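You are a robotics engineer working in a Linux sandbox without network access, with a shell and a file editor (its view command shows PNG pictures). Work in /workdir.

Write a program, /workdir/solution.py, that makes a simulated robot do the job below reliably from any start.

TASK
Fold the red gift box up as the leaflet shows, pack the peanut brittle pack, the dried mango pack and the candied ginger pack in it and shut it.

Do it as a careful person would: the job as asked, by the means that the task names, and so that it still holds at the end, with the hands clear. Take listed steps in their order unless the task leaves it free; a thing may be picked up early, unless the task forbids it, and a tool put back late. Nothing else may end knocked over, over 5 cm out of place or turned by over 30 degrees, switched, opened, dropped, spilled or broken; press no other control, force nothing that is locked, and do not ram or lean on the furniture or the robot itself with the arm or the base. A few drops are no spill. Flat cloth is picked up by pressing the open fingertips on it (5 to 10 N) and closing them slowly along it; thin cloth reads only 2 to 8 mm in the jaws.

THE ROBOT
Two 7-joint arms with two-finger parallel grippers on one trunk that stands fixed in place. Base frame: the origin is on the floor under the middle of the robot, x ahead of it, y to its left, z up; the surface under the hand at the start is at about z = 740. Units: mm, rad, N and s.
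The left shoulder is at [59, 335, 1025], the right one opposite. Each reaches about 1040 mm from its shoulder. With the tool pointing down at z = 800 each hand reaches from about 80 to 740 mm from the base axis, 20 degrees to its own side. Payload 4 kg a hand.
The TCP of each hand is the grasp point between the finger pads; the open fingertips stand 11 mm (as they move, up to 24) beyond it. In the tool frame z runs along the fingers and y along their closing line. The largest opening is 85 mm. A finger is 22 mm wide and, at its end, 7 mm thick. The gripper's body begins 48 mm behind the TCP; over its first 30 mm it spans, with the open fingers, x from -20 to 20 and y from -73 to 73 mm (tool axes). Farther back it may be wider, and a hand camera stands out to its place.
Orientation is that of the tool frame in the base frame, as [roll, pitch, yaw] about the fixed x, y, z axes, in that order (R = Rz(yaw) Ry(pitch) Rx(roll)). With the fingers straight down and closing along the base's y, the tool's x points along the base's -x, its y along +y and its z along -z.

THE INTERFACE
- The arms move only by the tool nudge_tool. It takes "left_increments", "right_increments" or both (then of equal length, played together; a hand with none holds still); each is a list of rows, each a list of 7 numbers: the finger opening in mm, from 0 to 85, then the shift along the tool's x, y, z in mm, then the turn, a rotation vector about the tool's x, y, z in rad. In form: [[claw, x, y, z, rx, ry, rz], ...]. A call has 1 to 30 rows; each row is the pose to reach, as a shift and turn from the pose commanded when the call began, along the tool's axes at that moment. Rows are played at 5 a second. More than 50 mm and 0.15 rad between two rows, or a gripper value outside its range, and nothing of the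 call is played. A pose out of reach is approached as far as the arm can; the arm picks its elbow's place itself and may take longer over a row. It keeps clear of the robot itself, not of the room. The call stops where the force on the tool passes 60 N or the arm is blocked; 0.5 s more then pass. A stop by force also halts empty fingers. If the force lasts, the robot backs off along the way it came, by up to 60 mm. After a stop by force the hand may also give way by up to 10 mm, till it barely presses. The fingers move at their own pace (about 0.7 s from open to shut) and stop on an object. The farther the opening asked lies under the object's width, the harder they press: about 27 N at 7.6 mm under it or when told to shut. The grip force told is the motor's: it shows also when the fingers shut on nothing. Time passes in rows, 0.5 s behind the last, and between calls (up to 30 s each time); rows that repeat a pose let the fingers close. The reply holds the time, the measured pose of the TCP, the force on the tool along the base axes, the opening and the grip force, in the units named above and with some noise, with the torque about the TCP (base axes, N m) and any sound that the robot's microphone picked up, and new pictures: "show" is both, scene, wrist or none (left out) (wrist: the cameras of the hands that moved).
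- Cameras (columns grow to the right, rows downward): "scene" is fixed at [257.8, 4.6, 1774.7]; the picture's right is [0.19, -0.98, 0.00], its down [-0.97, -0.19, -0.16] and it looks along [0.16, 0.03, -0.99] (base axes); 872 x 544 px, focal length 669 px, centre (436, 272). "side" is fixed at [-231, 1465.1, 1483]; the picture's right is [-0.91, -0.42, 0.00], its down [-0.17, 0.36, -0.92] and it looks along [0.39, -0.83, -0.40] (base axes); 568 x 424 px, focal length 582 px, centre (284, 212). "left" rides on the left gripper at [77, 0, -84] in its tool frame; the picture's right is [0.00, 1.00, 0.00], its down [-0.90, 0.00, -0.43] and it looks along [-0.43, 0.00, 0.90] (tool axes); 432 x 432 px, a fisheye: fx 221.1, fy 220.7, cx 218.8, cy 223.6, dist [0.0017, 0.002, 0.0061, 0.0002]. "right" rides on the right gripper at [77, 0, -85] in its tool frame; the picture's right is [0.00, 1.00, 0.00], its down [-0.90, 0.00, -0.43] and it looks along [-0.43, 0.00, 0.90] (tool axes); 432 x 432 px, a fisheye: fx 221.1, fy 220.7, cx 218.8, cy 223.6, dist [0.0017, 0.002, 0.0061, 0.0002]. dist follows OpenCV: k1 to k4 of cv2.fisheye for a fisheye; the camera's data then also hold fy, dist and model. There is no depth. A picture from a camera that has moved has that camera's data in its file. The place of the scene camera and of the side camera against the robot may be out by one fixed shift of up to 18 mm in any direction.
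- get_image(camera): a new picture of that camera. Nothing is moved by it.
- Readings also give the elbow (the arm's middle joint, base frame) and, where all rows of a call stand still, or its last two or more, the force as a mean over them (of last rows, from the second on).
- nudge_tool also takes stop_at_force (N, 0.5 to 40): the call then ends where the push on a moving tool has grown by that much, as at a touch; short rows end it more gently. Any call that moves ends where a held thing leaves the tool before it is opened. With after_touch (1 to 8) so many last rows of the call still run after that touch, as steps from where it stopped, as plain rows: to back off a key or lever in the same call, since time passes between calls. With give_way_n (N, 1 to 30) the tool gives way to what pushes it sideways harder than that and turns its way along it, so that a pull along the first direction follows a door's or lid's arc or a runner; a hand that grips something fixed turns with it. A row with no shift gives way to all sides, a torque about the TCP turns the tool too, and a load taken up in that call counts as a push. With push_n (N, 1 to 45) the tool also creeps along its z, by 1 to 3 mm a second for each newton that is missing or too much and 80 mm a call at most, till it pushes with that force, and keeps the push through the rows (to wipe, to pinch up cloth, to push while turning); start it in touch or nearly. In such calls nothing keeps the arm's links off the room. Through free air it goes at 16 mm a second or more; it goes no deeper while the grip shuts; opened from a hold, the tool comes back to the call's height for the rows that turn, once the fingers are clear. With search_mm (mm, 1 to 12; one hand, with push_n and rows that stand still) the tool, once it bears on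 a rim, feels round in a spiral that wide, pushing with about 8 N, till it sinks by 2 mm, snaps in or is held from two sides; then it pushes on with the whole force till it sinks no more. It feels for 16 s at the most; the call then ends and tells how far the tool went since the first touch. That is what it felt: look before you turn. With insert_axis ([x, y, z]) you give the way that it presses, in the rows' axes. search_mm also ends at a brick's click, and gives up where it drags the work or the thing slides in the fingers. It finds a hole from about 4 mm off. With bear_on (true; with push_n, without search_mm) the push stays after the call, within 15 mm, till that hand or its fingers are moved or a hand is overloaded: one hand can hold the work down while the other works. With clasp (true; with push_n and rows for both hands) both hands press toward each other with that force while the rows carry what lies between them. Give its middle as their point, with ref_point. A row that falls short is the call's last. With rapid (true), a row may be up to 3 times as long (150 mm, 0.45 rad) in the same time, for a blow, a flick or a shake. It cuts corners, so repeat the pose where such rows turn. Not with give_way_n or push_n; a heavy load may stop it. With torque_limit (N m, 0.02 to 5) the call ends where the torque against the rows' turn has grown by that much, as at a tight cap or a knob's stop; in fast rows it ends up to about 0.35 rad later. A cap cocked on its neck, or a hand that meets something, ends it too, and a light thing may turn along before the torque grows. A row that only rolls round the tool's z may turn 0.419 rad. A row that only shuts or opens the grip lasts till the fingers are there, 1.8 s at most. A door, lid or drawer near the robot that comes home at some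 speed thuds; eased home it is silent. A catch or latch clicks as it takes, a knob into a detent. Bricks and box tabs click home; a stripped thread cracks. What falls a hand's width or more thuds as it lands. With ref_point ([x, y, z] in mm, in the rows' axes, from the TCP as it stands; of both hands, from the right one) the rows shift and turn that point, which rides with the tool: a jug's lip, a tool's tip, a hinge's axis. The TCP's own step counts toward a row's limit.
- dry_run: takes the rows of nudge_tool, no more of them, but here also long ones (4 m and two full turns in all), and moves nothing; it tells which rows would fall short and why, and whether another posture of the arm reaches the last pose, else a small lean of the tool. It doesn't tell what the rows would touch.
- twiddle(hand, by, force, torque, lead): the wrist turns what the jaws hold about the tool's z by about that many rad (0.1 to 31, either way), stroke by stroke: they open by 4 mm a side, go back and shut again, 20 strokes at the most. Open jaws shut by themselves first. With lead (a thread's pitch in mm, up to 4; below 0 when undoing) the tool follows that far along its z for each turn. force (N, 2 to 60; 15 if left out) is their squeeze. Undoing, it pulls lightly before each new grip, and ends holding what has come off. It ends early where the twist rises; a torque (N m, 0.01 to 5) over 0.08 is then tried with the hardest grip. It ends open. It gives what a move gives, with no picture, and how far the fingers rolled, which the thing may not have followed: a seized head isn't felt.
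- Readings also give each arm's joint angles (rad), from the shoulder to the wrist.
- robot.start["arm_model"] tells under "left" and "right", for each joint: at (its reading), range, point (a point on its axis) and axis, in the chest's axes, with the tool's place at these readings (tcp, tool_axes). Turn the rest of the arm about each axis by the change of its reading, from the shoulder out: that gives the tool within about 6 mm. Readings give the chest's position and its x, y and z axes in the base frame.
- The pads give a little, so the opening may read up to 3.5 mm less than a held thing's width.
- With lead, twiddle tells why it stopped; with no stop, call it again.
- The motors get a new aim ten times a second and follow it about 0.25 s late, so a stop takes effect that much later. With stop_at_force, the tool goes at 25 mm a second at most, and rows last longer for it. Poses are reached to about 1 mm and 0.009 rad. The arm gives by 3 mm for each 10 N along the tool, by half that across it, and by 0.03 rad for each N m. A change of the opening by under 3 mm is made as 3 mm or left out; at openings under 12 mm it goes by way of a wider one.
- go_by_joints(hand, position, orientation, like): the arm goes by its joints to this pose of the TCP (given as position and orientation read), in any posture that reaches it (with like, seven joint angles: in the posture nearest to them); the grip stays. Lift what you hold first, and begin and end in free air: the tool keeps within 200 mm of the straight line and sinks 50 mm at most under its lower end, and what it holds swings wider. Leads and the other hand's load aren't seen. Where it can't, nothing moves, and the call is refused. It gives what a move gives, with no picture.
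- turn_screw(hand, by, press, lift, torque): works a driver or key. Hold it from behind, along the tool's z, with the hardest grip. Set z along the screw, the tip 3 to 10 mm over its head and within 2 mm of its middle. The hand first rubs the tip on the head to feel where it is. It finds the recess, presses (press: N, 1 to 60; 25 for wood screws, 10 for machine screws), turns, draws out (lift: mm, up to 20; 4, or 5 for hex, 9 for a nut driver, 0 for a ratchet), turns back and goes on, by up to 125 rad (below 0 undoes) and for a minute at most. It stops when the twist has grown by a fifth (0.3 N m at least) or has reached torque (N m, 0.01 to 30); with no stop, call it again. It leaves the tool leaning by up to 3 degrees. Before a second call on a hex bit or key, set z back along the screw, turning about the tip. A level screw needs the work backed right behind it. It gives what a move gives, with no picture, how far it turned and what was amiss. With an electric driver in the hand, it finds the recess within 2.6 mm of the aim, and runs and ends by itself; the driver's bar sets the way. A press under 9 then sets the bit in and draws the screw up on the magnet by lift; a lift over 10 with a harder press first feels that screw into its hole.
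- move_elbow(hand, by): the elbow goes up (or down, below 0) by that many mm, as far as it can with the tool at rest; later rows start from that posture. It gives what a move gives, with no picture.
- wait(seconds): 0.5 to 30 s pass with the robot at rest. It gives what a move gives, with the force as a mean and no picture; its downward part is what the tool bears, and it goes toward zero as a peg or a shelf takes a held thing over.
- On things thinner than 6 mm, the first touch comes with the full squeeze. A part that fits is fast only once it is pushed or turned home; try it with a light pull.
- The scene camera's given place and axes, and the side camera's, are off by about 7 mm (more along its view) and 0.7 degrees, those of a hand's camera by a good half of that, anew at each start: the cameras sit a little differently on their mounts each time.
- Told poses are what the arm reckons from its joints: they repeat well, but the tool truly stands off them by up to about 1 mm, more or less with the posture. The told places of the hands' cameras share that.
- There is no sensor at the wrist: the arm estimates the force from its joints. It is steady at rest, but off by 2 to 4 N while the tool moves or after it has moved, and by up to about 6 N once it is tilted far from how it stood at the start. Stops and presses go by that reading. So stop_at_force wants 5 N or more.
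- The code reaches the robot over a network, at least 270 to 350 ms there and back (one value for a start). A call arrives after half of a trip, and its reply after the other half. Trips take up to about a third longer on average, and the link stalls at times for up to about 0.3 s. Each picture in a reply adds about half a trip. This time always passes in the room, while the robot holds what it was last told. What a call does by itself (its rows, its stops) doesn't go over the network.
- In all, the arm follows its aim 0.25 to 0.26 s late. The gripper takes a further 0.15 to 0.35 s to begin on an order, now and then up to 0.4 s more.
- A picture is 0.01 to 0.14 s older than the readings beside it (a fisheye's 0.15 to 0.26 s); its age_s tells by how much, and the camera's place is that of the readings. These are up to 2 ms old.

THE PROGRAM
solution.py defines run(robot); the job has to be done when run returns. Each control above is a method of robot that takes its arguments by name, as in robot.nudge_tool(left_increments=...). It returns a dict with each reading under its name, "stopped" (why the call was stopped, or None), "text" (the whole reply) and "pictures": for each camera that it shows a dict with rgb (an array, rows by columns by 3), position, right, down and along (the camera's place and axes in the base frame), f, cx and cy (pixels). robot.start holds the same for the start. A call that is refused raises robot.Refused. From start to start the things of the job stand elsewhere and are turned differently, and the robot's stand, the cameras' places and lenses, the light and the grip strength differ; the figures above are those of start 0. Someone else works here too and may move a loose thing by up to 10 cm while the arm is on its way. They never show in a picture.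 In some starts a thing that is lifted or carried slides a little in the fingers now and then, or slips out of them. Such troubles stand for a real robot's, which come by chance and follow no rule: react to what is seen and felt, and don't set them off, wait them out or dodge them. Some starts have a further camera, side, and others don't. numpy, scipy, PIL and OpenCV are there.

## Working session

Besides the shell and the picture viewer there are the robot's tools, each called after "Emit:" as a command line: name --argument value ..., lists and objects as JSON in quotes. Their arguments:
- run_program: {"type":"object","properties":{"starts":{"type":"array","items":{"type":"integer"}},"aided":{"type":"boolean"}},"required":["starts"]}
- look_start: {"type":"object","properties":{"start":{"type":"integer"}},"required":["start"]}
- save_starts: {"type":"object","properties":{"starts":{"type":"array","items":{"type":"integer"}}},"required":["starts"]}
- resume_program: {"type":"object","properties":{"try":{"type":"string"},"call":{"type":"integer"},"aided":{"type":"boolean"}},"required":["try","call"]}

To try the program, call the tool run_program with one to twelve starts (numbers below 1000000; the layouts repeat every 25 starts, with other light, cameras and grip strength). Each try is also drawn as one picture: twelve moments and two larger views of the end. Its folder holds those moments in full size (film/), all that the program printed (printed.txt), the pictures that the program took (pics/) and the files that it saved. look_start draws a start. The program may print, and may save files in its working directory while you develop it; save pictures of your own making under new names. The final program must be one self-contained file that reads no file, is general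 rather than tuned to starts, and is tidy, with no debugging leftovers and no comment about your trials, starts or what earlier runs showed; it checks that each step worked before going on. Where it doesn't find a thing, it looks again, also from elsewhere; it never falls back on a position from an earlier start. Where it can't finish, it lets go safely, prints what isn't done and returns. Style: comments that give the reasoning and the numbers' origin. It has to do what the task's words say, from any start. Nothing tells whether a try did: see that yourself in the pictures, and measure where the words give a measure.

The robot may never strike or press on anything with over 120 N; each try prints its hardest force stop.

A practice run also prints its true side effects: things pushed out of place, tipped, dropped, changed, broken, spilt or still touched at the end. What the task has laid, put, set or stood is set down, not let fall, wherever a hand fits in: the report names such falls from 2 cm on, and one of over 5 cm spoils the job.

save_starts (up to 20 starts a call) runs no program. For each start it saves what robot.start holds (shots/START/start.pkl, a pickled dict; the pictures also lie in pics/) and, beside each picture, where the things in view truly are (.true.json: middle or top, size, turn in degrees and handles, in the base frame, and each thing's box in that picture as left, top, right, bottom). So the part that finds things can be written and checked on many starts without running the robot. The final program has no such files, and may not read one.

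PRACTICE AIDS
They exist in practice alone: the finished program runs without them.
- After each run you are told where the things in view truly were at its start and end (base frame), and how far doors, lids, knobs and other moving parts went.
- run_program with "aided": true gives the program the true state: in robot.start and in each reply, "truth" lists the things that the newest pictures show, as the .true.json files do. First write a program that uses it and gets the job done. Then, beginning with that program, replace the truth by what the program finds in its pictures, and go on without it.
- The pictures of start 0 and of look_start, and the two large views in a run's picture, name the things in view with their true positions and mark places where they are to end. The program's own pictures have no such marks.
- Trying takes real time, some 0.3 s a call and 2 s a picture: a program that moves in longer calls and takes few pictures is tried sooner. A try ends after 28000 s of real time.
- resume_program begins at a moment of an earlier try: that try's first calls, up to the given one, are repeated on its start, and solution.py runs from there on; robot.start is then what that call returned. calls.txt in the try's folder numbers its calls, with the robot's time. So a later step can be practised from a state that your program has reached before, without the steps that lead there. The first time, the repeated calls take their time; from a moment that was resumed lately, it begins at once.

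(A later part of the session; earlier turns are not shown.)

Emit:
run_program --starts '[36,17,18,19,23,24,25,47]' --aided true

```text
start 36: the program ran to its end; ended at 851 s after 432 calls; force stops 0; side effects: none; picture: runs/044_start36/film.png
truly, at the start (base frame, mm): red gift box middle [508.0, 188.0, 741.0], turned -160.0 degrees; peanut brittle pack middle [481.0, -170.0, 758.0], turned 151.0 degrees; red gift box inside top [509.0, 186.0, 743.0], turned -160.0 degrees; dried mango pack middle [443.0, -239.0, 758.0], turned 151.0 degrees; candied ginger pack middle [405.0, -307.0, 758.0], turned 151.0 degrees; sweets board middle [443.0, -239.0, 744.0], turned 151.0 degrees; red gift box back wall middle [543.0, 96.0, 741.0], turned to -0.0 degrees (shut 90.0, open 0.0); red gift box right back ear middle [434.0, 56.0, 741.0], turned to 0.0 degrees (shut 90.0, open 0.0); red gift box left back ear middle [651.0, 137.0, 741.0], turned to 0.0 degrees (shut 90.0, open 0.0); red gift box right side middle [400.0, 148.0, 741.0], turned to 0.0 degrees (shut 90.0, open 0.0); red gift box left side middle [617.0, 228.0, 741.0], turned to 0.0 degrees (shut 90.0, open 0.0); red gift box lid middle [575.0, 9.0, 741.0], turned to -0.0 degrees (shut 90.0, open 0.0); red gift box front wall middle [474.0, 280.0, 741.0], turned to -0.0 degrees (shut 90.0, open 0.0); red gift box right lid wing middle [478.0, -31.0, 741.0], turned to 0.0 degrees (shut 90.0, open 0.0); red gift box left lid wing middle [675.0, 43.0, 741.0], turned to 0.0 degrees (shut 90.0, open 0.0); red gift box wall top middle [464.0, 306.0, 741.0], turned to -0.0 degrees (shut 90.0, open 0.0)
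truly, at the end (base frame, mm): red gift box middle [505.0, 198.0, 741.0], turned 165.0 degrees; peanut brittle pack middle [551.0, 177.0, 753.0], turned 76.0 degrees; red gift box inside top [504.0, 196.0, 743.0], turned 165.0 degrees; dried mango pack middle [510.0, 192.0, 753.0], turned 76.0 degrees; candied ginger pack middle [448.0, 205.0, 753.0], turned 75.0 degrees; red gift box right front ear middle [462.0, 282.0, 766.0], turned to 89.6 degrees (shut 90.0, open 0.0); red gift box wall top middle [523.0, 266.0, 790.0], turned to 83.7 degrees (shut 90.0, open 0.0); red gift box front wall middle [523.0, 270.0, 766.0], turned to 89.4 degrees (shut 90.0, open 0.0); red gift box inner wall middle [522.0, 263.0, 767.0], turned to 95.4 degrees (shut 90.0, open 0.0); red gift box lid flap middle [521.0, 258.0, 773.0], turned to 88.0 degrees (shut 90.0, open 0.0); red gift box right back ear middle [424.0, 145.0, 766.0], turned to 89.4 degrees (shut 90.0, open 0.0); red gift box back wall middle [486.0, 125.0, 766.0], turned to 87.3 degrees (shut 90.0, open 0.0); red gift box left front ear middle [583.0, 250.0, 766.0], turned to 89.6 degrees (shut 90.0, open 0.0); red gift box right side middle [416.0, 221.0, 766.0], turned to 89.5 degrees (shut 90.0, open 0.0); red gift box right lid wing middle [421.0, 216.0, 773.0], turned to 94.9 degrees (shut 90.0, open 0.0); red gift box left back ear middle [549.0, 113.0, 766.0], turned to 89.4 degrees (shut 90.0, open 0.0)
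truly, parts that move: red gift box back wall turns from 90 (shut) to 0 (open) degrees: -0 at the start, -0.9 to 90.5 on the way, 87.3 at the end; red gift box right back ear turns from 90 (shut) to 0 (open) degrees: 0 at the start, -74.8 to 148.2 on the way, 89.4 at the end; red gift box left back ear turns from 90 (shut) to 0 (open) degrees: 0 at the start, -73.3 to 146.9 on the way, 89.4 at the end; red gift box right side turns from 90 (shut) to 0 (open) degrees: 0 at the start, 0 to 159.7 on the way, 89.5 at the end; red gift box left side turns from 90 (shut) to 0 (open) degrees: 0 at the start, 0 to 159.2 on the way, 88.8 at the end; red gift box lid turns from 90 (shut) to 0 (open) degrees: -0 at the start, -2.5 to 92.2 on the way, 91.4 at the end; red gift box front wall turns from 90 (shut) to 0 (open) degrees: -0 at the start, -0 to 90.6 on the way, 89.4 at the end; red gift box right lid wing turns from 90 (shut) to 0 (open) degrees: 0 at the start, 0 to 163.6 on the way, 94.9 at the end

start 17: the program ran to its end; ended at 865 s after 467 calls; force stops 0; side effects: none; picture: runs/044_start17/film.png
truly, at the start (base frame, mm): red gift box middle [434.0, 312.0, 741.0], turned 169.0 degrees; peanut brittle pack middle [491.0, -106.0, 758.0], turned 115.0 degrees; red gift box inside top [433.0, 311.0, 743.0], turned 169.0 degrees; dried mango pack middle [420.0, -138.0, 758.0], turned 115.0 degrees; candied ginger pack middle [349.0, -171.0, 758.0], turned 115.0 degrees; red gift box left front ear middle [566.0, 388.0, 741.0], turned to -0.0 degrees (shut 90.0, open 0.0); red gift box wall top middle [458.0, 436.0, 741.0], turned to -0.0 degrees (shut 90.0, open 0.0); red gift box front wall middle [452.0, 409.0, 741.0],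 turned to -0.0 degrees (shut 90.0, open 0.0); red gift box inner wall middle [463.0, 462.0, 741.0], turned to 0.0 degrees (shut 90.0, open 0.0); red gift box left side middle [547.0, 290.0, 741.0], turned to 0.0 degrees (shut 90.0, open 0.0); red gift box lid flap middle [381.0, 38.0, 741.0], turned to 0.0 degrees (shut 90.0, open 0.0); sweets board middle [420.0, -138.0, 744.0], turned 115.0 degrees; red gift box right front ear middle [339.0, 432.0, 741.0], turned to -0.0 degrees (shut 90.0, open 0.0); red gift box left back ear middle [528.0, 194.0, 741.0], turned to 0.0 degrees (shut 90.0, open 0.0); red gift box lid middle [397.0, 124.0, 741.0], turned to -0.0 degrees (shut 90.0, open 0.0); red gift box back wall middle [415.0, 216.0, 741.0], turned to -0.0 degrees (shut 90.0, open 0.0)
truly, at the end (base frame, mm): red gift box middle [439.0, 296.0, 741.0], turned 172.0 degrees; peanut brittle pack middle [488.0, 279.0, 753.0], turned 81.0 degrees; red gift box inside top [439.0, 295.0, 743.0], turned 172.0 degrees; dried mango pack middle [445.0, 280.0, 753.0], turned 81.0 degrees; candied ginger pack middle [382.0, 294.0, 753.0], turned 84.0 degrees; red gift box right front ear middle [386.0, 375.0, 766.0], turned to 89.6 degrees (shut 90.0, open 0.0); red gift box wall top middle [448.0, 367.0, 790.0], turned to 82.9 degrees (shut 90.0, open 0.0); red gift box front wall middle [449.0, 370.0, 766.0], turned to 89.4 degrees (shut 90.0, open 0.0); red gift box inner wall middle [448.0, 363.0, 767.0], turned to 96.2 degrees (shut 90.0, open 0.0); red gift box lid flap middle [447.0, 358.0, 774.0], turned to 88.2 degrees (shut 90.0, open 0.0); red gift box right back ear middle [365.0, 235.0, 766.0], turned to 89.4 degrees (shut 90.0, open 0.0); red gift box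 back wall middle [429.0, 222.0, 766.0], turned to 87.3 degrees (shut 90.0, open 0.0); red gift box left front ear middle [510.0, 358.0, 766.0], turned to 89.6 degrees (shut 90.0, open 0.0); red gift box right side middle [348.0, 308.0, 766.0], turned to 89.5 degrees (shut 90.0, open 0.0); red gift box right lid wing middle [354.0, 304.0, 773.0], turned to 95.5 degrees (shut 90.0, open 0.0); red gift box left back ear middle [494.0, 217.0, 766.0], turned to 89.4 degrees (shut 90.0, open 0.0)
truly, parts that move: red gift box left front ear turns from 90 (shut) to 0 (open) degrees: -0 at the start, -75.8 to 148.5 on the way, 89.6 at the end; red gift box wall top turns from 90 (shut) to 0 (open) degrees: -0 at the start, -0 to 83 on the way, 82.9 at the end; red gift box front wall turns from 90 (shut) to 0 (open) degrees: -0 at the start, -0.1 to 90.6 on the way, 89.4 at the end; red gift box inner wall turns from 90 (shut) to 0 (open) degrees: 0 at the start, 0 to 122.9 on the way, 96.2 at the end; red gift box left side turns from 90 (shut) to 0 (open) degrees: 0 at the start, 0 to 160 on the way, 88.7 at the end; red gift box lid flap turns from 90 (shut) to 0 (open) degrees: 0 at the start, -4.1 to 130 on the way, 88.2 at the end; red gift box right front ear turns from 90 (shut) to 0 (open) degrees: -0 at the start, -74.4 to 146.6 on the way, 89.6 at the end; red gift box left back ear turns from 90 (shut) to 0 (open) degrees: 0 at the start, -75.8 to 147.5 on the way, 89.4 at the end

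start 18: the program ran to its end; ended at 788 s after 426 calls; force stops 0; side effects: none; picture: runs/044_start18/film.png
truly, at the start (base frame, mm): red gift box middle [389.0, 187.0, 741.0], turned -179.0 degrees; peanut brittle pack middle [263.0, -282.0, 758.0], turned -107.0 degrees; red gift box inside top [389.0, 186.0, 743.0], turned -179.0 degrees; dried mango pack middle [337.0, -305.0, 758.0], turned -107.0 degrees; candied ginger pack middle [412.0, -327.0, 758.0], turned -107.0 degrees; yellow t-shirt middle [691.0, -417.0, 772.0], its own corners (two of the hem, then the upper outer ends) [[589.0, -444.0, 742.0], [678.0, -458.0, 741.0], [764.0, -489.0, 743.0], [653.0, -323.0, 741.0]], the middle of its top edge [787.0, -383.0, 749.0], 23% lying open; sweets board middle [337.0, -305.0, 744.0], turned -107.0 degrees; gift box leaflet middle [668.0, 91.0, 873.0], turned -85.0 degrees; red gift box back wall middle [390.0, 89.0, 741.0], turned to -0.0 degrees (shut 90.0, open 0.0); red gift box left side middle [505.0, 188.0, 741.0], turned to 0.0 degrees (shut 90.0, open 0.0); red gift box left back ear middle [505.0, 91.0, 741.0], turned to 0.0 degrees (shut 90.0, open 0.0); red gift box lid middle [391.0, -4.0, 741.0], turned to -0.0 degrees (shut 90.0, open 0.0); red gift box front wall middle [388.0, 286.0, 741.0], turned to -0.0 degrees (shut 90.0, open 0.0); red gift box left lid wing middle [496.0, -6.0, 741.0], turned to 0.0 degrees (shut 90.0, open 0.0); red gift box left front ear middle [504.0, 288.0, 741.0], turned to -0.0 degrees (shut 90.0, open 0.0); red gift box right side middle [273.0, 186.0, 741.0], turned to 0.0 degrees (shut 90.0, open 0.0)
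truly, at the end (base frame, mm): red gift box middle [375.0, 129.0, 741.0], turned 172.0 degrees; peanut brittle pack middle [422.0, 116.0, 753.0], turned 81.0 degrees; red gift box inside top [375.0, 128.0, 743.0], turned 172.0 degrees; dried mango pack middle [380.0, 122.0, 753.0], turned -99.0 degrees; candied ginger pack middle [318.0, 128.0, 753.0], turned -97.0 degrees; red gift box right lid wing middle [267.0, -32.0, 810.0], turned to 95.5 degrees (shut 90.0, open 0.0); red gift box lid flap middle [342.0, -119.0, 839.0], turned to 37.3 degrees (shut 90.0, open 0.0); red gift box lid middle [351.0, -49.0, 792.0], turned to -1.1 degrees (shut 90.0, open 0.0); red gift box wall top middle [385.0, 200.0, 790.0], turned to 89.1 degrees (shut 90.0, open 0.0); red gift box right front ear middle [323.0, 208.0, 766.0], turned to 89.6 degrees (shut 90.0, open 0.0); red gift box left lid wing middle [436.0, -55.0, 810.0], turned to 96.2 degrees (shut 90.0, open 0.0); red gift box front wall middle [386.0, 203.0, 766.0], turned to 89.4 degrees (shut 90.0, open 0.0); red gift box inner wall middle [385.0, 196.0, 766.0], turned to 90.0 degrees (shut 90.0, open 0.0); red gift box right back ear middle [301.0, 65.0, 766.0], turned to 82.9 degrees (shut 90.0, open 0.0); red gift box back wall middle [363.0, 35.0, 752.0], turned to 26.3 degrees (shut 90.0, open 0.0); red gift box left front ear middle [447.0, 191.0, 766.0], turned to 89.6 degrees (shut 90.0, open 0.0)
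truly, parts that move: red gift box back wall turns from 90 (shut) to 0 (open) degrees: -0 at the start, -0.9 to 69.7 on the way, 26.3 at the end; red gift box left side turns from 90 (shut) to 0 (open) degrees: 0 at the start, 0 to 160 on the way, 89.1 at the end; red gift box left back ear turns from 90 (shut) to 0 (open) degrees: 0 at the start, -75.7 to 146.8 on the way, 82.3 at the end; red gift box lid turns from 90 (shut) to 0 (open) degrees: -0 at the start, -1.1 to 0.1 on the way, -1.1 at the end; red gift box front wall turns from 90 (shut) to 0 (open) degrees: -0 at the start, -0.1 to 90.6 on the way, 89.4 at the end; red gift box left lid wing turns from 90 (shut) to 0 (open) degrees: 0 at the start, 0 to 165.9 on the way, 96.2 at the end; red gift box left front ear turns from 90 (shut) to 0 (open) degrees: -0 at the start, -75.8 to 148.2 on the way, 89.6 at the end; red gift box right side turns from 90 (shut) to 0 (open) degrees: 0 at the start, 0 to 160.1 on the way, 89.1 at the end

start 19: the program ran to its end; ended at 806 s after 433 calls; force stops 0; side effects: none; picture: runs/044_start19/film.png
truly, at the start (base frame, mm): red gift box middle [492.0, 180.0, 741.0], turned -177.0 degrees; peanut brittle pack middle [591.0, -284.0, 758.0], turned 83.0 degrees; red gift box inside top [492.0, 178.0, 743.0], turned -177.0 degrees; dried mango pack middle [513.0, -275.0, 758.0], turned 83.0 degrees; candied ginger pack middle [436.0, -266.0, 758.0], turned 83.0 degrees; sweets board middle [513.0, -275.0, 744.0], turned 83.0 degrees; red gift box front wall middle [487.0, 278.0, 741.0], turned to -0.0 degrees (shut 90.0, open 0.0); red gift box left side middle [607.0, 185.0, 741.0], turned to 0.0 degrees (shut 90.0, open 0.0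); red gift box lid flap middle [504.0, -99.0, 741.0], turned to 0.0 degrees (shut 90.0, open 0.0); red gift box wall top middle [486.0, 306.0, 741.0], turned to -0.0 degrees (shut 90.0, open 0.0); red gift box back wall middle [496.0, 82.0, 741.0], turned to -0.0 degrees (shut 90.0, open 0.0); red gift box left front ear middle [603.0, 285.0, 741.0], turned to -0.0 degrees (shut 90.0, open 0.0); red gift box right side middle [376.0, 175.0, 741.0], turned to 0.0 degrees (shut 90.0, open 0.0); red gift box inner wall middle [485.0, 332.0, 741.0], turned to 0.0 degrees (shut 90.0, open 0.0); red gift box left back ear middle [612.0, 88.0, 741.0], turned to 0.0 degrees (shut 90.0, open 0.0); red gift box right front ear middle [372.0, 275.0, 741.0], turned to -0.0 degrees (shut 90.0, open 0.0)
truly, at the end (base frame, mm): red gift box middle [495.0, 145.0, 741.0], turned 172.0 degrees; peanut brittle pack middle [543.0, 131.0, 753.0], turned 82.0 degrees; red gift box inside top [495.0, 143.0, 743.0], turned 172.0 degrees; dried mango pack middle [500.0, 135.0, 753.0], turned 82.0 degrees; candied ginger pack middle [438.0, 145.0, 753.0], turned 83.0 degrees; red gift box right front ear middle [442.0, 223.0, 766.0], turned to 89.6 degrees (shut 90.0, open 0.0); red gift box wall top middle [504.0, 215.0, 790.0], turned to 82.6 degrees (shut 90.0, open 0.0); red gift box front wall middle [505.0, 218.0, 766.0], turned to 89.4 degrees (shut 90.0, open 0.0); red gift box inner wall middle [504.0, 211.0, 767.0], turned to 96.5 degrees (shut 90.0, open 0.0); red gift box lid flap middle [503.0, 207.0, 770.0], turned to 87.1 degrees (shut 90.0, open 0.0); red gift box right back ear middle [421.0, 83.0, 766.0], turned to 89.4 degrees (shut 90.0, open 0.0); red gift box back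 wall middle [485.0, 70.0, 766.0], turned to 87.4 degrees (shut 90.0, open 0.0); red gift box left front ear middle [566.0, 207.0, 766.0], turned to 89.6 degrees (shut 90.0, open 0.0); red gift box right side middle [404.0, 157.0, 766.0], turned to 89.5 degrees (shut 90.0, open 0.0); red gift box right lid wing middle [409.0, 152.0, 771.0], turned to 94.4 degrees (shut 90.0, open 0.0); red gift box left back ear middle [549.0, 66.0, 766.0], turned to 89.4 degrees (shut 90.0, open 0.0)
truly, parts that move: red gift box front wall turns from 90 (shut) to 0 (open) degrees: -0 at the start, -0.1 to 90.7 on the way, 89.4 at the end; red gift box left side turns from 90 (shut) to 0 (open) degrees: 0 at the start, 0 to 159.3 on the way, 88.7 at the end; red gift box lid flap turns from 90 (shut) to 0 (open) degrees: 0 at the start, -3.7 to 130.7 on the way, 87.1 at the end; red gift box wall top turns from 90 (shut) to 0 (open) degrees: -0 at the start, -0 to 82.7 on the way, 82.6 at the end; red gift box back wall turns from 90 (shut) to 0 (open) degrees: -0 at the start, -0.9 to 90.5 on the way, 87.4 at the end; red gift box left front ear turns from 90 (shut) to 0 (open) degrees: -0 at the start, -73.5 to 150.2 on the way, 89.6 at the end; red gift box right side turns from 90 (shut) to 0 (open) degrees: 0 at the start, 0 to 160 on the way, 89.5 at the end; red gift box inner wall turns from 90 (shut) to 0 (open) degrees: 0 at the start, 0 to 124.2 on the way, 96.5 at the end

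start 23: the program ran to its end; ended at 822 s after 446 calls; force stops 0; side effects: none; picture: runs/044_start23/film.png
truly, at the start (base frame, mm): red gift box middle [348.0, 150.0, 741.0], turned -164.0 degrees; peanut brittle pack middle [363.0, -212.0, 758.0], turned 162.0 degrees; red gift box inside top [349.0, 149.0, 743.0], turned -164.0 degrees; dried mango pack middle [339.0, -286.0, 758.0], turned 162.0 degrees; candied ginger pack middle [314.0, -360.0, 758.0], turned 162.0 degrees; red gift box left lid wing middle [503.0, -8.0, 741.0], turned to 0.0 degrees (shut 90.0, open 0.0); red gift box left back ear middle [486.0, 88.0, 741.0], turned to 0.0 degrees (shut 90.0, open 0.0); red gift box lid middle [401.0, -34.0, 741.0], turned to -0.0 degrees (shut 90.0, open 0.0); red gift box back wall middle [375.0, 56.0, 741.0], turned to -0.0 degrees (shut 90.0, open 0.0); red gift box left side middle [460.0, 182.0, 741.0], turned to 0.0 degrees (shut 90.0, open 0.0); red gift box lid flap middle [425.0, -119.0, 741.0], turned to 0.0 degrees (shut 90.0, open 0.0); gift box leaflet middle [696.0, -33.0, 873.0], turned -103.0 degrees; red gift box right lid wing middle [300.0, -65.0, 741.0], turned to 0.0 degrees (shut 90.0, open 0.0); red gift box right back ear middle [264.0, 25.0, 741.0], turned to 0.0 degrees (shut 90.0, open 0.0); red gift box right side middle [237.0, 119.0, 741.0], turned to 0.0 degrees (shut 90.0, open 0.0); yellow t-shirt middle [691.0, -417.0, 772.0], its own corners (two of the hem, then the upper outer ends) [[589.0, -444.0, 742.0], [678.0, -458.0, 741.0], [764.0, -489.0, 743.0], [653.0, -323.0, 741.0]], the middle of its top edge [787.0, -383.0, 749.0], 23% lying open
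truly, at the end (base frame, mm): red gift box middle [427.0, 158.0, 741.0], turned 169.0 degrees; peanut brittle pack middle [474.0, 143.0, 753.0], turned 80.0 degrees; red gift box inside top [426.0, 157.0, 743.0], turned 169.0 degrees; dried mango pack middle [433.0, 150.0, 753.0], turned 80.0 degrees; candied ginger pack middle [370.0, 163.0, 753.0], turned 80.0 degrees; red gift box right front ear middle [379.0, 240.0, 766.0], turned to 89.6 degrees (shut 90.0, open 0.0); red gift box wall top middle [440.0, 228.0, 790.0], turned to 88.3 degrees (shut 90.0, open 0.0); red gift box front wall middle [441.0, 231.0, 766.0], turned to 89.4 degrees (shut 90.0, open 0.0); red gift box inner wall middle [439.0, 224.0, 766.0], turned to 90.9 degrees (shut 90.0, open 0.0); red gift box lid flap middle [438.0, 220.0, 773.0], turned to 88.2 degrees (shut 90.0, open 0.0); red gift box right back ear middle [350.0, 101.0, 766.0], turned to 89.4 degrees (shut 90.0, open 0.0); red gift box back wall middle [413.0, 85.0, 766.0], turned to 87.3 degrees (shut 90.0, open 0.0); red gift box left front ear middle [501.0, 216.0, 766.0], turned to 89.6 degrees (shut 90.0, open 0.0); red gift box right side middle [337.0, 176.0, 766.0], turned to 89.5 degrees (shut 90.0, open 0.0); red gift box right lid wing middle [342.0, 171.0, 773.0], turned to 96.0 degrees (shut 90.0, open 0.0); red gift box left back ear middle [477.0, 77.0, 766.0], turned to 89.4 degrees (shut 90.0, open 0.0)
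truly, parts that move: red gift box left lid wing turns from 90 (shut) to 0 (open) degrees: 0 at the start, 0 to 165.6 on the way, 95.6 at the end; red gift box left back ear turns from 90 (shut) to 0 (open) degrees: 0 at the start, -76.3 to 147.9 on the way, 89.4 at the end; red gift box lid turns from 90 (shut) to 0 (open) degrees: -0 at the start, -2.1 to 92.2 on the way, 91.2 at the end; red gift box back wall turns from 90 (shut) to 0 (open) degrees: -0 at the start, -0.9 to 90.5 on the way, 87.3 at the end; red gift box left side turns from 90 (shut) to 0 (open) degrees: 0 at the start, 0 to 160.2 on the way, 89 at the end; red gift box lid flap turns from 90 (shut) to 0 (open) degrees: 0 at the start, -3.9 to 130.9 on the way, 88.2 at the end; red gift box right lid wing turns from 90 (shut) to 0 (open) degrees: 0 at the start, 0 to 166.3 on the way, 96 at the end; red gift box right back ear turns from 90 (shut) to 0 (open) degrees: 0 at the start, -75.6 to 148.2 on the way, 89.4 at the end

start 24: the program ran to its end; ended at 757 s after 404 calls; force stops 0; side effects: none; picture: runs/044_start24/film.png
truly, at the start (base frame, mm): red gift box middle [452.0, 236.0, 741.0], turned 164.0 degrees; peanut brittle pack middle [488.0, -197.0, 758.0], turned 74.0 degrees; red gift box inside top [452.0, 235.0, 743.0], turned 164.0 degrees; dried mango pack middle [413.0, -175.0, 758.0], turned 74.0 degrees; candied ginger pack middle [338.0, -154.0, 758.0], turned 74.0 degrees; yellow t-shirt middle [691.0, -317.0, 772.0], its own corners (two of the hem, then the upper outer ends) [[589.0, -344.0, 742.0], [678.0, -358.0, 741.0], [764.0, -389.0, 743.0], [653.0, -223.0, 741.0]], the middle of its top edge [787.0, -283.0, 749.0], 23% lying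 open; sweets board middle [413.0, -175.0, 744.0], turned 74.0 degrees; red gift box left side middle [563.0, 204.0, 741.0], turned to 0.0 degrees (shut 90.0, open 0.0); red gift box left back ear middle [536.0, 110.0, 741.0], turned to 0.0 degrees (shut 90.0, open 0.0); red gift box back wall middle [425.0, 142.0, 741.0], turned to -0.0 degrees (shut 90.0, open 0.0); gift box leaflet middle [718.0, 64.0, 873.0], turned -91.0 degrees; red gift box left front ear middle [592.0, 300.0, 741.0], turned to -0.0 degrees (shut 90.0, open 0.0); red gift box front wall middle [480.0, 331.0, 741.0], turned to -0.0 degrees (shut 90.0, open 0.0); red gift box wall top middle [488.0, 357.0, 741.0], turned to -0.0 degrees (shut 90.0, open 0.0); red gift box left lid wing middle [499.0, 20.0, 741.0], turned to 0.0 degrees (shut 90.0, open 0.0); red gift box lid middle [398.0, 53.0, 741.0], turned to -0.0 degrees (shut 90.0, open 0.0)
truly, at the end (base frame, mm): red gift box middle [422.0, 260.0, 741.0], turned 163.0 degrees; peanut brittle pack middle [468.0, 234.0, 753.0], turned 74.0 degrees; red gift box inside top [421.0, 258.0, 743.0], turned 163.0 degrees; dried mango pack middle [428.0, 250.0, 753.0], turned 74.0 degrees; candied ginger pack middle [367.0, 267.0, 753.0], turned 74.0 degrees; red gift box right front ear middle [382.0, 345.0, 766.0], turned to 89.6 degrees (shut 90.0, open 0.0); red gift box wall top middle [442.0, 328.0, 790.0], turned to 85.0 degrees (shut 90.0, open 0.0); red gift box front wall middle [443.0, 331.0, 766.0], turned to 89.4 degrees (shut 90.0, open 0.0); red gift box inner wall middle [441.0, 324.0, 766.0], turned to 94.1 degrees (shut 90.0, open 0.0); red gift box lid flap middle [440.0, 320.0, 769.0], turned to 86.8 degrees (shut 90.0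, open 0.0); red gift box right back ear middle [340.0, 210.0, 766.0], turned to 89.4 degrees (shut 90.0, open 0.0); red gift box back wall middle [400.0, 188.0, 766.0], turned to 87.4 degrees (shut 90.0, open 0.0); red gift box left front ear middle [502.0, 310.0, 766.0], turned to 89.6 degrees (shut 90.0, open 0.0); red gift box right side middle [334.0, 286.0, 766.0], turned to 89.5 degrees (shut 90.0, open 0.0); red gift box left back ear middle [464.0, 173.0, 766.0], turned to 89.4 degrees (shut 90.0, open 0.0); red gift box right lid wing middle [340.0, 280.0, 771.0], turned to 97.3 degrees (shut 90.0, open 0.0)
truly, parts that move: red gift box left side turns from 90 (shut) to 0 (open) degrees: 0 at the start, 0 to 160 on the way, 88.9 at the end; red gift box left back ear turns from 90 (shut) to 0 (open) degrees: 0 at the start, -75.7 to 146 on the way, 89.4 at the end; red gift box back wall turns from 90 (shut) to 0 (open) degrees: -0 at the start, -0.9 to 90.6 on the way, 87.4 at the end; red gift box left front ear turns from 90 (shut) to 0 (open) degrees: -0 at the start, -75.8 to 147.8 on the way, 89.6 at the end; red gift box front wall turns from 90 (shut) to 0 (open) degrees: -0 at the start, -0.1 to 90.6 on the way, 89.4 at the end; red gift box wall top turns from 90 (shut) to 0 (open) degrees: -0 at the start, -0 to 87 on the way, 85 at the end; red gift box left lid wing turns from 90 (shut) to 0 (open) degrees: 0 at the start, 0 to 167.7 on the way, 96.9 at the end; red gift box lid turns from 90 (shut) to 0 (open) degrees: -0 at the start, -1.1 to 92.8 on the way, 92.8 at the end

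start 25: the program ran to its end; ended at 805 s after 434 calls; force stops 0; side effects: none; picture: runs/044_start25/film.png
truly, at the start (base frame, mm): red gift box middle [404.0, 297.0, 741.0], turned -175.0 degrees; peanut brittle pack middle [481.0, -138.0, 758.0], turned 163.0 degrees; red gift box inside top [404.0, 296.0, 743.0], turned -175.0 degrees; dried mango pack middle [459.0, -213.0, 758.0], turned 163.0 degrees; candied ginger pack middle [436.0, -288.0, 758.0], turned 163.0 degrees; sweets board middle [459.0, -213.0, 744.0], turned 163.0 degrees; red gift box left back ear middle [527.0, 209.0, 741.0], turned to 0.0 degrees (shut 90.0, open 0.0); red gift box back wall middle [412.0, 199.0, 741.0], turned to -0.0 degrees (shut 90.0, open 0.0); red gift box left side middle [519.0, 306.0, 741.0], turned to 0.0 degrees (shut 90.0, open 0.0); gift box leaflet middle [726.0, 165.0, 873.0], turned -91.0 degrees; red gift box left lid wing middle [524.0, 112.0, 741.0], turned to 0.0 degrees (shut 90.0, open 0.0); red gift box lid middle [419.0, 107.0, 741.0], turned to -0.0 degrees (shut 90.0, open 0.0); red gift box lid flap middle [426.0, 18.0, 741.0], turned to 0.0 degrees (shut 90.0, open 0.0); red gift box left front ear middle [511.0, 406.0, 741.0], turned to -0.0 degrees (shut 90.0, open 0.0); yellow t-shirt middle [741.0, -267.0, 772.0], its own corners (two of the hem, then the upper outer ends) [[639.0, -294.0, 742.0], [728.0, -308.0, 741.0], [814.0, -339.0, 743.0], [703.0, -173.0, 741.0]], the middle of its top edge [837.0, -233.0, 749.0], 23% lying open; red gift box front wall middle [396.0, 395.0, 741.0], turned to -0.0 degrees (shut 90.0, open 0.0)
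truly, at the end (base frame, mm): red gift box middle [420.0, 283.0, 741.0], turned -177.0 degrees; peanut brittle pack middle [472.0, 282.0, 753.0], turned 92.0 degrees; red gift box inside top [420.0, 281.0, 743.0], turned -177.0 degrees; dried mango pack middle [430.0, 278.0, 753.0], turned 92.0 degrees; candied ginger pack middle [365.0, 273.0, 753.0], turned 94.0 degrees; red gift box right front ear middle [355.0, 351.0, 766.0], turned to 89.6 degrees (shut 90.0, open 0.0); red gift box wall top middle [417.0, 354.0, 790.0], turned to 81.6 degrees (shut 90.0, open 0.0); red gift box front wall middle [417.0, 357.0, 766.0], turned to 89.5 degrees (shut 90.0, open 0.0); red gift box inner wall middle [417.0, 350.0, 767.0], turned to 97.5 degrees (shut 90.0, open 0.0); red gift box lid flap middle [417.0, 346.0, 769.0], turned to 86.8 degrees (shut 90.0, open 0.0); red gift box right back ear middle [359.0, 209.0, 766.0], turned to 89.4 degrees (shut 90.0, open 0.0); red gift box back wall middle [424.0, 208.0, 766.0], turned to 87.4 degrees (shut 90.0, open 0.0); red gift box left front ear middle [479.0, 357.0, 766.0], turned to 89.6 degrees (shut 90.0, open 0.0); red gift box left back ear middle [488.0, 215.0, 766.0], turned to 89.4 degrees (shut 90.0, open 0.0); red gift box right side middle [329.0, 279.0, 766.0], turned to 89.5 degrees (shut 90.0, open 0.0); red gift box right lid wing middle [335.0, 275.0, 771.0], turned to 94.7 degrees (shut 90.0, open 0.0)
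truly, parts that move: red gift box left back ear turns from 90 (shut) to 0 (open) degrees: 0 at the start, -74.1 to 146.4 on the way, 89.4 at the end; red gift box back wall turns from 90 (shut) to 0 (open) degrees: -0 at the start, -0.8 to 90.5 on the way, 87.4 at the end; red gift box left side turns from 90 (shut) to 0 (open) degrees: 0 at the start, 0 to 159.5 on the way, 88.7 at the end; red gift box left lid wing turns from 90 (shut) to 0 (open) degrees: 0 at the start, 0 to 163.4 on the way, 94.5 at the end; red gift box lid turns from 90 (shut) to 0 (open) degrees: -0 at the start, -2 to 92.8 on the way, 92.8 at the end; red gift box lid flap turns from 90 (shut) to 0 (open) degrees: 0 at the start, -3.8 to 130.3 on the way, 86.8 at the end; red gift box left front ear turns from 90 (shut) to 0 (open) degrees: -0 at the start, -74.1 to 150.7 on the way, 89.6 at the end; red gift box front wall turns from 90 (shut) to 0 (open) degrees: -0 at the start, -0.1 to 90.6 on the way, 89.5 at the end

start 47: the program ran to its end; ended at 817 s after 428 calls; force stops 0; side effects: none; picture: runs/044_start47/film.png
truly, at the start (base frame, mm): red gift box middle [378.0, 314.0, 741.0], turned -147.0 degrees; peanut brittle pack middle [461.0, -219.0, 758.0], turned 42.0 degrees; red gift box inside top [379.0, 312.0, 743.0], turned -147.0 degrees; dried mango pack middle [409.0, -161.0, 758.0], turned 42.0 degrees; candied ginger pack middle [357.0, -103.0, 758.0], turned 42.0 degrees; sweets board middle [409.0, -161.0, 744.0], turned 42.0 degrees; red gift box left back ear middle [528.0, 295.0, 741.0], turned to 0.0 degrees (shut 90.0, open 0.0); red gift box back wall middle [432.0, 231.0, 741.0], turned to -0.0 degrees (shut 90.0, open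 0.0); red gift box left side middle [475.0, 377.0, 741.0], turned to 0.0 degrees (shut 90.0, open 0.0); red gift box left lid wing middle [572.0, 208.0, 741.0], turned to 0.0 degrees (shut 90.0, open 0.0); gift box leaflet middle [709.0, 141.0, 873.0], turned -96.0 degrees; red gift box lid middle [482.0, 153.0, 741.0], turned to -0.0 degrees (shut 90.0, open 0.0); red gift box lid flap middle [531.0, 79.0, 741.0], turned to 0.0 degrees (shut 90.0, open 0.0); red gift box right lid wing middle [396.0, 93.0, 741.0], turned to 0.0 degrees (shut 90.0, open 0.0); red gift box left front ear middle [421.0, 460.0, 741.0], turned to -0.0 degrees (shut 90.0, open 0.0); red gift box right back ear middle [335.0, 169.0, 741.0], turned to 0.0 degrees (shut 90.0, open 0.0)
truly, at the end (base frame, mm): red gift box middle [407.0, 283.0, 741.0], turned -173.0 degrees; peanut brittle pack middle [458.0, 284.0, 753.0], turned 96.0 degrees; red gift box inside top [407.0, 281.0, 743.0], turned -173.0 degrees; dried mango pack middle [416.0, 278.0, 753.0], turned 96.0 degrees; candied ginger pack middle [351.0, 273.0, 753.0], turned 97.0 degrees; red gift box right front ear middle [336.0, 346.0, 766.0], turned to 89.6 degrees (shut 90.0, open 0.0); red gift box wall top middle [398.0, 353.0, 790.0], turned to 86.7 degrees (shut 90.0, open 0.0); red gift box front wall middle [398.0, 357.0, 766.0], turned to 89.4 degrees (shut 90.0, open 0.0); red gift box inner wall middle [399.0, 350.0, 766.0], turned to 92.4 degrees (shut 90.0, open 0.0); red gift box lid flap middle [399.0, 345.0, 768.0], turned to 86.2 degrees (shut 90.0, open 0.0); red gift box right back ear middle [351.0, 205.0, 766.0], turned to 89.4 degrees (shut 90.0, open 0.0); red gift box back wall middle [416.0, 208.0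, 766.0], turned to 87.4 degrees (shut 90.0, open 0.0); red gift box left front ear middle [460.0, 361.0, 766.0], turned to 89.6 degrees (shut 90.0, open 0.0); red gift box left back ear middle [480.0, 220.0, 766.0], turned to 89.4 degrees (shut 90.0, open 0.0); red gift box right side middle [316.0, 272.0, 766.0], turned to 89.6 degrees (shut 90.0, open 0.0); red gift box right lid wing middle [323.0, 268.0, 770.0], turned to 96.3 degrees (shut 90.0, open 0.0)
truly, parts that move: red gift box left back ear turns from 90 (shut) to 0 (open) degrees: 0 at the start, -76 to 148 on the way, 89.4 at the end; red gift box back wall turns from 90 (shut) to 0 (open) degrees: -0 at the start, -0.9 to 90.5 on the way, 87.4 at the end; red gift box left side turns from 90 (shut) to 0 (open) degrees: 0 at the start, 0 to 160.1 on the way, 89 at the end; red gift box left lid wing turns from 90 (shut) to 0 (open) degrees: 0 at the start, 0 to 165.8 on the way, 95.9 at the end; red gift box lid turns from 90 (shut) to 0 (open) degrees: -0 at the start, -2.2 to 93.4 on the way, 93.4 at the end; red gift box lid flap turns from 90 (shut) to 0 (open) degrees: 0 at the start, -4.4 to 130.2 on the way, 86.2 at the end; red gift box right lid wing turns from 90 (shut) to 0 (open) degrees: 0 at the start, 0 to 166.8 on the way, 96.3 at the end; red gift box left front ear turns from 90 (shut) to 0 (open) degrees: -0 at the start, -76.1 to 148.4 on the way, 89.6 at the end
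```

```bash
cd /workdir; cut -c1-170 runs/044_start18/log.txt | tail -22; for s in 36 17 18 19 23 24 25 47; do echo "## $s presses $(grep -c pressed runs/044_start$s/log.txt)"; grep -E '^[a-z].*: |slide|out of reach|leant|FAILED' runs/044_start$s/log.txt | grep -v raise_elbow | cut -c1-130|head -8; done
```

```text
  TEXT c407 refold_flap left hand out of reach, (row 1: joint 1 at its end ; short by 35.0 mm and 0.017 rad)
  TEXT c408 refold_flap left hand out of reach, (row 1: joint 1 at its end ; short by 35.0 mm and 0.017 rad)
  TEXT c409 refold_flap left hand out of reach, (row 1: joint 1 at its end ; short by 35.0 mm and 0.017 rad)
folding the flap again: the way is out of reach
  TEXT c410 stand_back right hand out of reach, (row 11: joint 1 at its end ; short by 10.0 mm and 0.0 rad)
  TEXT c411 stand_back right hand out of reach, (row 1: joint 1 at its end ; short by 7.0 mm and 0.0 rad)
 c413 t768 cost0.01 mv0 e0.0,-0.5 
  TEXT c414 refold_flap left hand out of reach, (row 6: joint 1 at its end ; short by 29.0 mm and 0.017 rad)
  TEXT c415 refold_flap left hand out of reach, (row 1: joint 1 at its end ; short by 34.0 mm and 0.017 rad)
  TEXT c416 refold_flap left hand out of reach, (row 1: joint 1 at its end ; short by 35.0 mm and 0.017 rad)
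  TEXT c417 refold_flap left hand out of reach, (row 1: joint 1 at its end ; short by 35.0 mm and 0.017 rad)
  TEXT c418 refold_flap left hand out of reach, (row 1: joint 1 at its end ; short by 35.0 mm and 0.017 rad)
  TEXT c419 refold_flap left hand out of reach, (row 1: joint 1 at its end ; short by 35.0 mm and 0.017 rad)
  TEXT c420 refold_flap left hand out of reach, (row 1: joint 1 at its end ; short by 35.0 mm and 0.017 rad)
  TEXT c421 refold_flap left hand out of reach, (row 1: joint 1 at its end ; short by 35.0 mm and 0.017 rad)
  TEXT c422 refold_flap left hand out of reach, (row 1: joint 1 at its end ; short by 35.0 mm and 0.017 rad)
folding the flap again: the way is out of reach
  TEXT c423 stand_back right hand out of reach, (row 11: joint 1 at its end ; short by 9.0 mm and 0.0 rad)
  TEXT c424 stand_back right hand out of reach, (row 1: joint 1 at its end ; short by 7.0 mm and 0.0 rad)
 c426 t787 cost0.01 mv0 e0.2,-0.7 
FAILED Failed('folding the flap again')
end c426 t787 elbow (693.2, 'left_away') end 641.0
## 36 presses 1
 slide [507.3 187.8  20.7] [  0.   20.  -35.6] slack -43
 slide [504.2 208.5  -0.3] [  4.    0.  -14.6] slack -10
 slide [506.5 208.4  -6.5] [ 0.   0.  -8.4] slack -4
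 slide [504.9 211.8  -7.4] [  0.  -10.   -7.5] slack -6
## 17 presses 3
 slide [433.4 312.1 -11. ] [  8.  -20.    1.8] slack -3
folding the near side: the edge slid off the pad
packing: stopped in row 5 (right hand): the held thing left the tool
## 18 presses 1
 slide [388.1 186.7   0.6] [-12.  -60.   -9.3] slack -40
  TEXT c346 raise_back_wall right hand out of reach, (row 13: joint 1 at its end ; short by 16.0 mm and 0.0 rad)
  TEXT c347 raise_back_wall right hand out of reach, (row 1: joint 1 at its end ; short by 17.0 mm and 0.0 rad)
  TEXT c348 raise_back_wall right hand out of reach, (row 1: joint 1 at its end ; short by 16.0 mm and 0.0 rad)
  TEXT c349 raise_back_wall right hand out of reach, (row 1: joint 1 at its end ; short by 16.0 mm and 0.017 rad)
  TEXT c350 raise_back_wall right hand out of reach, (row 1: joint 1 at its end ; short by 15.0 mm and 0.0 rad)
  TEXT c351 raise_back_wall right hand out of reach, (row 1: joint 1 at its end ; short by 15.0 mm and 0.017 rad)
  TEXT c352 raise_back_wall right hand out of reach, (row 1: joint 1 at its end ; short by 14.0 mm and 0.017 rad)
## 19 presses 2
 slide [490.6 178.7   2.9] [  8.  -40.  -14.5] slack -36
packing: stopped in row 1 (right hand): the force on the tool changed by as much as was asked
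## 23 presses 1
 slide [347.6 149.6  16.1] [ 88.  10. -31.] slack -70
 slide [407.3 166.9  -4.7] [ 32.  -10.  -10.2] slack -16
  TEXT c334 carry right hand out of reach, (row 13: joint 1, 7 at its end ; short by 34.0 mm and 0.087 rad)
  TEXT c335 carry right hand out of reach, (row 1: joint 1, 7 at its end ; short by 32.0 mm and 0.087 rad)
  TEXT c336 carry right hand out of reach, (row 1: joint 1, 7 at its end ; short by 31.0 mm and 0.087 rad)
  TEXT c337 carry right hand out of reach, (row 1: joint 1, 7 at its end ; short by 31.0 mm and 0.087 rad)
  TEXT c338 carry right hand out of reach, (row 1: joint 1, 7 at its end ; short by 30.0 mm and 0.07 rad)
  TEXT c339 carry right hand out of reach, (row 1: joint 1, 7 at its end ; short by 29.0 mm and 0.07 rad)
## 24 presses 1
 slide [451.2 236.  -16.3] [-28.   20.    0.9] slack -15
## 25 presses 2
 slide [404.3 296.6   4.5] [ 20.  -20.   -1.5] slack -9
packing: stopped in row 4 (right hand): the held thing left the tool
## 47 presses 1
 slide [378.2 313.7  32.9] [ 32.  -40.  -30.3] slack -76
 slide [401.7 277.8  11.5] [ 8.   0.  -8.9] slack -15
 slide [408.4 275.2   8.4] [ 0.   0.  -5.9] slack -4
```

```bash
cd /workdir && wc -l src/* && cat scratch/build.sh && cat src/a_head* src/e_arms*
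```

```text
   37 src/a_head.py
   57 src/b_card.py
  158 src/c_vision.py
  204 src/d_packs.py
  133 src/e_arms.py
  228 src/f_job.py
  239 src/g_fold.py
  191 src/h_pack.py
  143 src/i_lid.py
 1390 total
#!/bin/bash
# usage: build.sh final | build.sh dev [until] [run step]
cd /workdir
if [ "$1" = final ]; then cat src/*.py | grep -v "# DEV$" > solution.py
else R=None; [ -n "$3" ] && R="('$3','$4')"; { cat src/*.py; echo "UNTIL='$2'; RESUME=$R"; cat dev/wrap.py; } > solution.py; fi
python3 -c "import ast;ast.parse(open('solution.py').read())" && wc -l solution.py
"""Folds the red gift box, packs the three packs into it and shuts it. Units: mm, N, degrees."""
import re
from contextlib import suppress

import cv2
import numpy as np
from scipy.optimize import least_squares
from scipy.spatial.transform import Rotation

HANDS = ('left', 'right')
TABLE = 740.0                     # height of the table top
UP = np.array([0.0, 0.0, 1.0])


class Upset(Exception):
    """A move was stopped or things are not as they were seen: look again and begin the step anew."""


class Failed(Exception):
    """A step did not work, even when it was tried again."""


def sin(angle):
    return np.sin(np.radians(angle))


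def cos(angle):
    return np.cos(np.radians(angle))


def turn(axis, angle):
    return Rotation.from_rotvec(np.radians(angle) * np.asarray(axis, float)).as_matrix()


def wrap(angle, period=360):
    return (angle + period / 2) % period - period / 2



# ---------------------------------------------------------------------------- moving
# A pose is [x, y, z, heading, lean x, lean y, opening]: the fingers point down with the camera
# toward the heading, then the back of the hand is leant over by the lean.
TIP = 6.5                         # half the thickness of the shut fingers at their ends
STIFFNESS = 1.6                   # N/mm with which the arm holds the fingertips sideways
SHOULDERS = {'left': np.array([59, 335, 1025]), 'right': np.array([59, -335, 1025])}


def attitude(heading, lean):
    c, s = cos(heading), sin(heading)
    return turn([-lean[1], lean[0], 0], 1) @ np.array([[c, s, 0], [s, -c, 0], [0, 0, -1]])


def tip_pose(tip, heading=0, lean=(0, 0), opening=0, aside=0):
    """The pose that has the fingertips' middle, or a point aside of it on the closing line, at tip."""
    beyond = np.interp(opening, [0, 20, 45, 65, 85], [24, 23.5, 21, 17, 11])
    return np.r_[tip - attitude(heading, lean) @ [0, aside, beyond], heading, lean, opening]


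def raised(pose, by):
    return pose + [0, 0, by, 0, 0, 0, 0]


def spare_reach(hand, wrists):
    """How far the wrist's centre is inside the shell, 243 to 730 from the shoulder, that it can reach."""
    distance = np.linalg.norm(wrists - SHOULDERS[hand], axis=-1)
    return np.minimum(distance - 243, 730 - distance)


class Arms:
    """Plays ways of poses on both arms and keeps what the robot last reported."""

    def __init__(self, robot):
        self.robot, self.reply, self.clicks = robot, robot.start, 0
        self.mounts = {hand: np.zeros(6) for hand in HANDS}
        self.aim = {hand: np.zeros(7) for hand in HANDS}
        self.aim = {hand: self.measured(hand) for hand in HANDS}

    def measured(self, hand):
        axes = Rotation.from_euler('xyz', self.reply[hand + '_orientation']).as_matrix()
        back, heading = -axes[:, 2], self.aim[hand][3]
        lean = back[:2] / (np.hypot(*back[:2]) + 1e-9) * np.degrees(np.arccos(min(back[2], 1)))
        camera = turn([-lean[1], lean[0], 0], -1) @ axes[:, 0]
        heading += wrap(np.degrees(np.arctan2(camera[1], camera[0])) - heading)
        return np.r_[self.reply[hand + '_position'], heading, lean, np.clip(self.reply[hand + '_opening'], 0, 85)]

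    def force(self, hand):
        return np.array(self.reply[hand + '_contact_force'], float)

    def view(self, hand):
        return View(self.robot.get_image(camera=hand)['pictures'][hand], self.mounts[hand])

    def wait(self, seconds):
        self.reply = self.robot.wait(seconds=seconds)

    def unwind(self, hand, position):
        """Goes to heading 0 by the joints, elbow up: from there the wrist can roll 140 either way."""
        pose = np.r_[position, 0, 0, 0, self.aim[hand][6]]
        self.reply = self.robot.go_by_joints(
            hand=hand, position=pose[:3].tolist(), like=[0, 0.4, 0, 1.5, 0, 1.3, 0],
            orientation=Rotation.from_matrix(attitude(0, (0, 0))).as_euler('xyz').tolist())
        self.aim[hand] = pose

    def raise_elbow(self, hand):
        self.reply = self.robot.move_elbow(hand=hand, by=200)

    def path(self, hand, way, step):
        """The way cut into rows of at most step mm and 8 degrees."""
        path = [self.aim[hand]]
        for goal in way:
            change = goal - path[-1]
            count = max(np.linalg.norm(change[:3]) / step, (abs(change[3]) + np.hypot(*change[4:6])) / 8, 1)
            path += [np.r_[pose[:6], goal[6]] for pose in np.linspace(path[-1], goal, int(count + 1.999))[1:]]
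        return path[1:]

    def rows(self, hand, path):
        aim = self.aim[hand]
        back = attitude(aim[3], aim[4:6]).T
        return [np.r_[pose[6], back @ (pose[:3] - aim[:3]),
                      Rotation.from_matrix(back @ attitude(pose[3], pose[4:6])).as_rotvec()].tolist() for pose in path]

    def go(self, ways, step=45, carrying=False, **options):
        """Moves the hands along their ways together. A stop raises Upset."""
        hitches = 0
        while any(ways.values()):
            paths = {hand: self.path(hand, way, step) for hand, way in ways.items() if way}
            # At 8 degrees a row, 20 rows stay under the half turn that a rotation vector can tell.
            turning = any(abs(pose[3] - self.aim[hand][3]) > 160 for hand in paths for pose in paths[hand][:30])
            count = min(max(map(len, paths.values())), 20 if turning else 30)
            played = {hand: (path + path[-1:] * count)[:count] for hand, path in paths.items()}
            self.reply = self.robot.nudge_tool(
                **{hand + '_increments': self.rows(hand, path) for hand, path in played.items()}, **options)
            stopped, text = self.reply['stopped'], self.reply['text']
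            self.clicks += text.count('click')
            # Card that slides off a pad is reported like a lost load, and a row that falls short ends
            # its call too. In both cases the way goes on from the next row.
            slid = not carrying and re.search(r'row (\d+).*held thing left', stopped or '')
            hitch = slid or re.search(r'out of reach.*?row (\d+)', text)
            count, hitches = (int(hitch.group(1)), hitches + 1) if hitch else (count, hitches)
            ways = {}
            for hand in HANDS:
                path = paths.get(hand, [self.aim[hand]])
                self.aim[hand], ways[hand] = path[:count][-1].copy(), path[count:] or path[-1:] * bool(slid)
                # A stop makes the measured pose the commanded one, for a hand that stood still too.
                if stopped or hand + ' hand out of reach' in text:
                    self.aim[hand][:6] = self.measured(hand)[:6]
            if stopped and not slid or hitches > 8:
                raise Upset(stopped or 'the way is out of reach')

    def move(self, hand, way, **options):
        self.go({hand: way}, **options)

    def settle(self):
        """In free air a hand must be where it is aimed; if it is not, the aim has been lost track of."""
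        for hand in HANDS:
            if np.abs(self.measured(hand) - self.aim[hand])[:6].max() > 2.5:
                self.aim[hand][:6] = self.measured(hand)[:6]

    def lift_off(self, height, hands=HANDS):
        """Takes the load off the hands where they stand, lets go of any card and raises them straight up."""
        ways = {}
        for hand in hands:
            pose = self.measured(hand)
            pinches = pose[6] > self.aim[hand][6] + 1.5
            pose[6] = min(pose[6] + 25, 85) if pinches else self.aim[hand][6]
            rise = max(height - pose[2], 45 * pinches)
            if rise > 0:
                ways[hand] = [pose] * (5 if pinches else 0) + [raised(pose, 6), raised(pose, rise)]
                if hand == 'left' and pose[5] > 0:    # leant toward the room's wall, it rights itself on the way
                    ways[hand][-1][5] /= 2
        self.go(ways)
```

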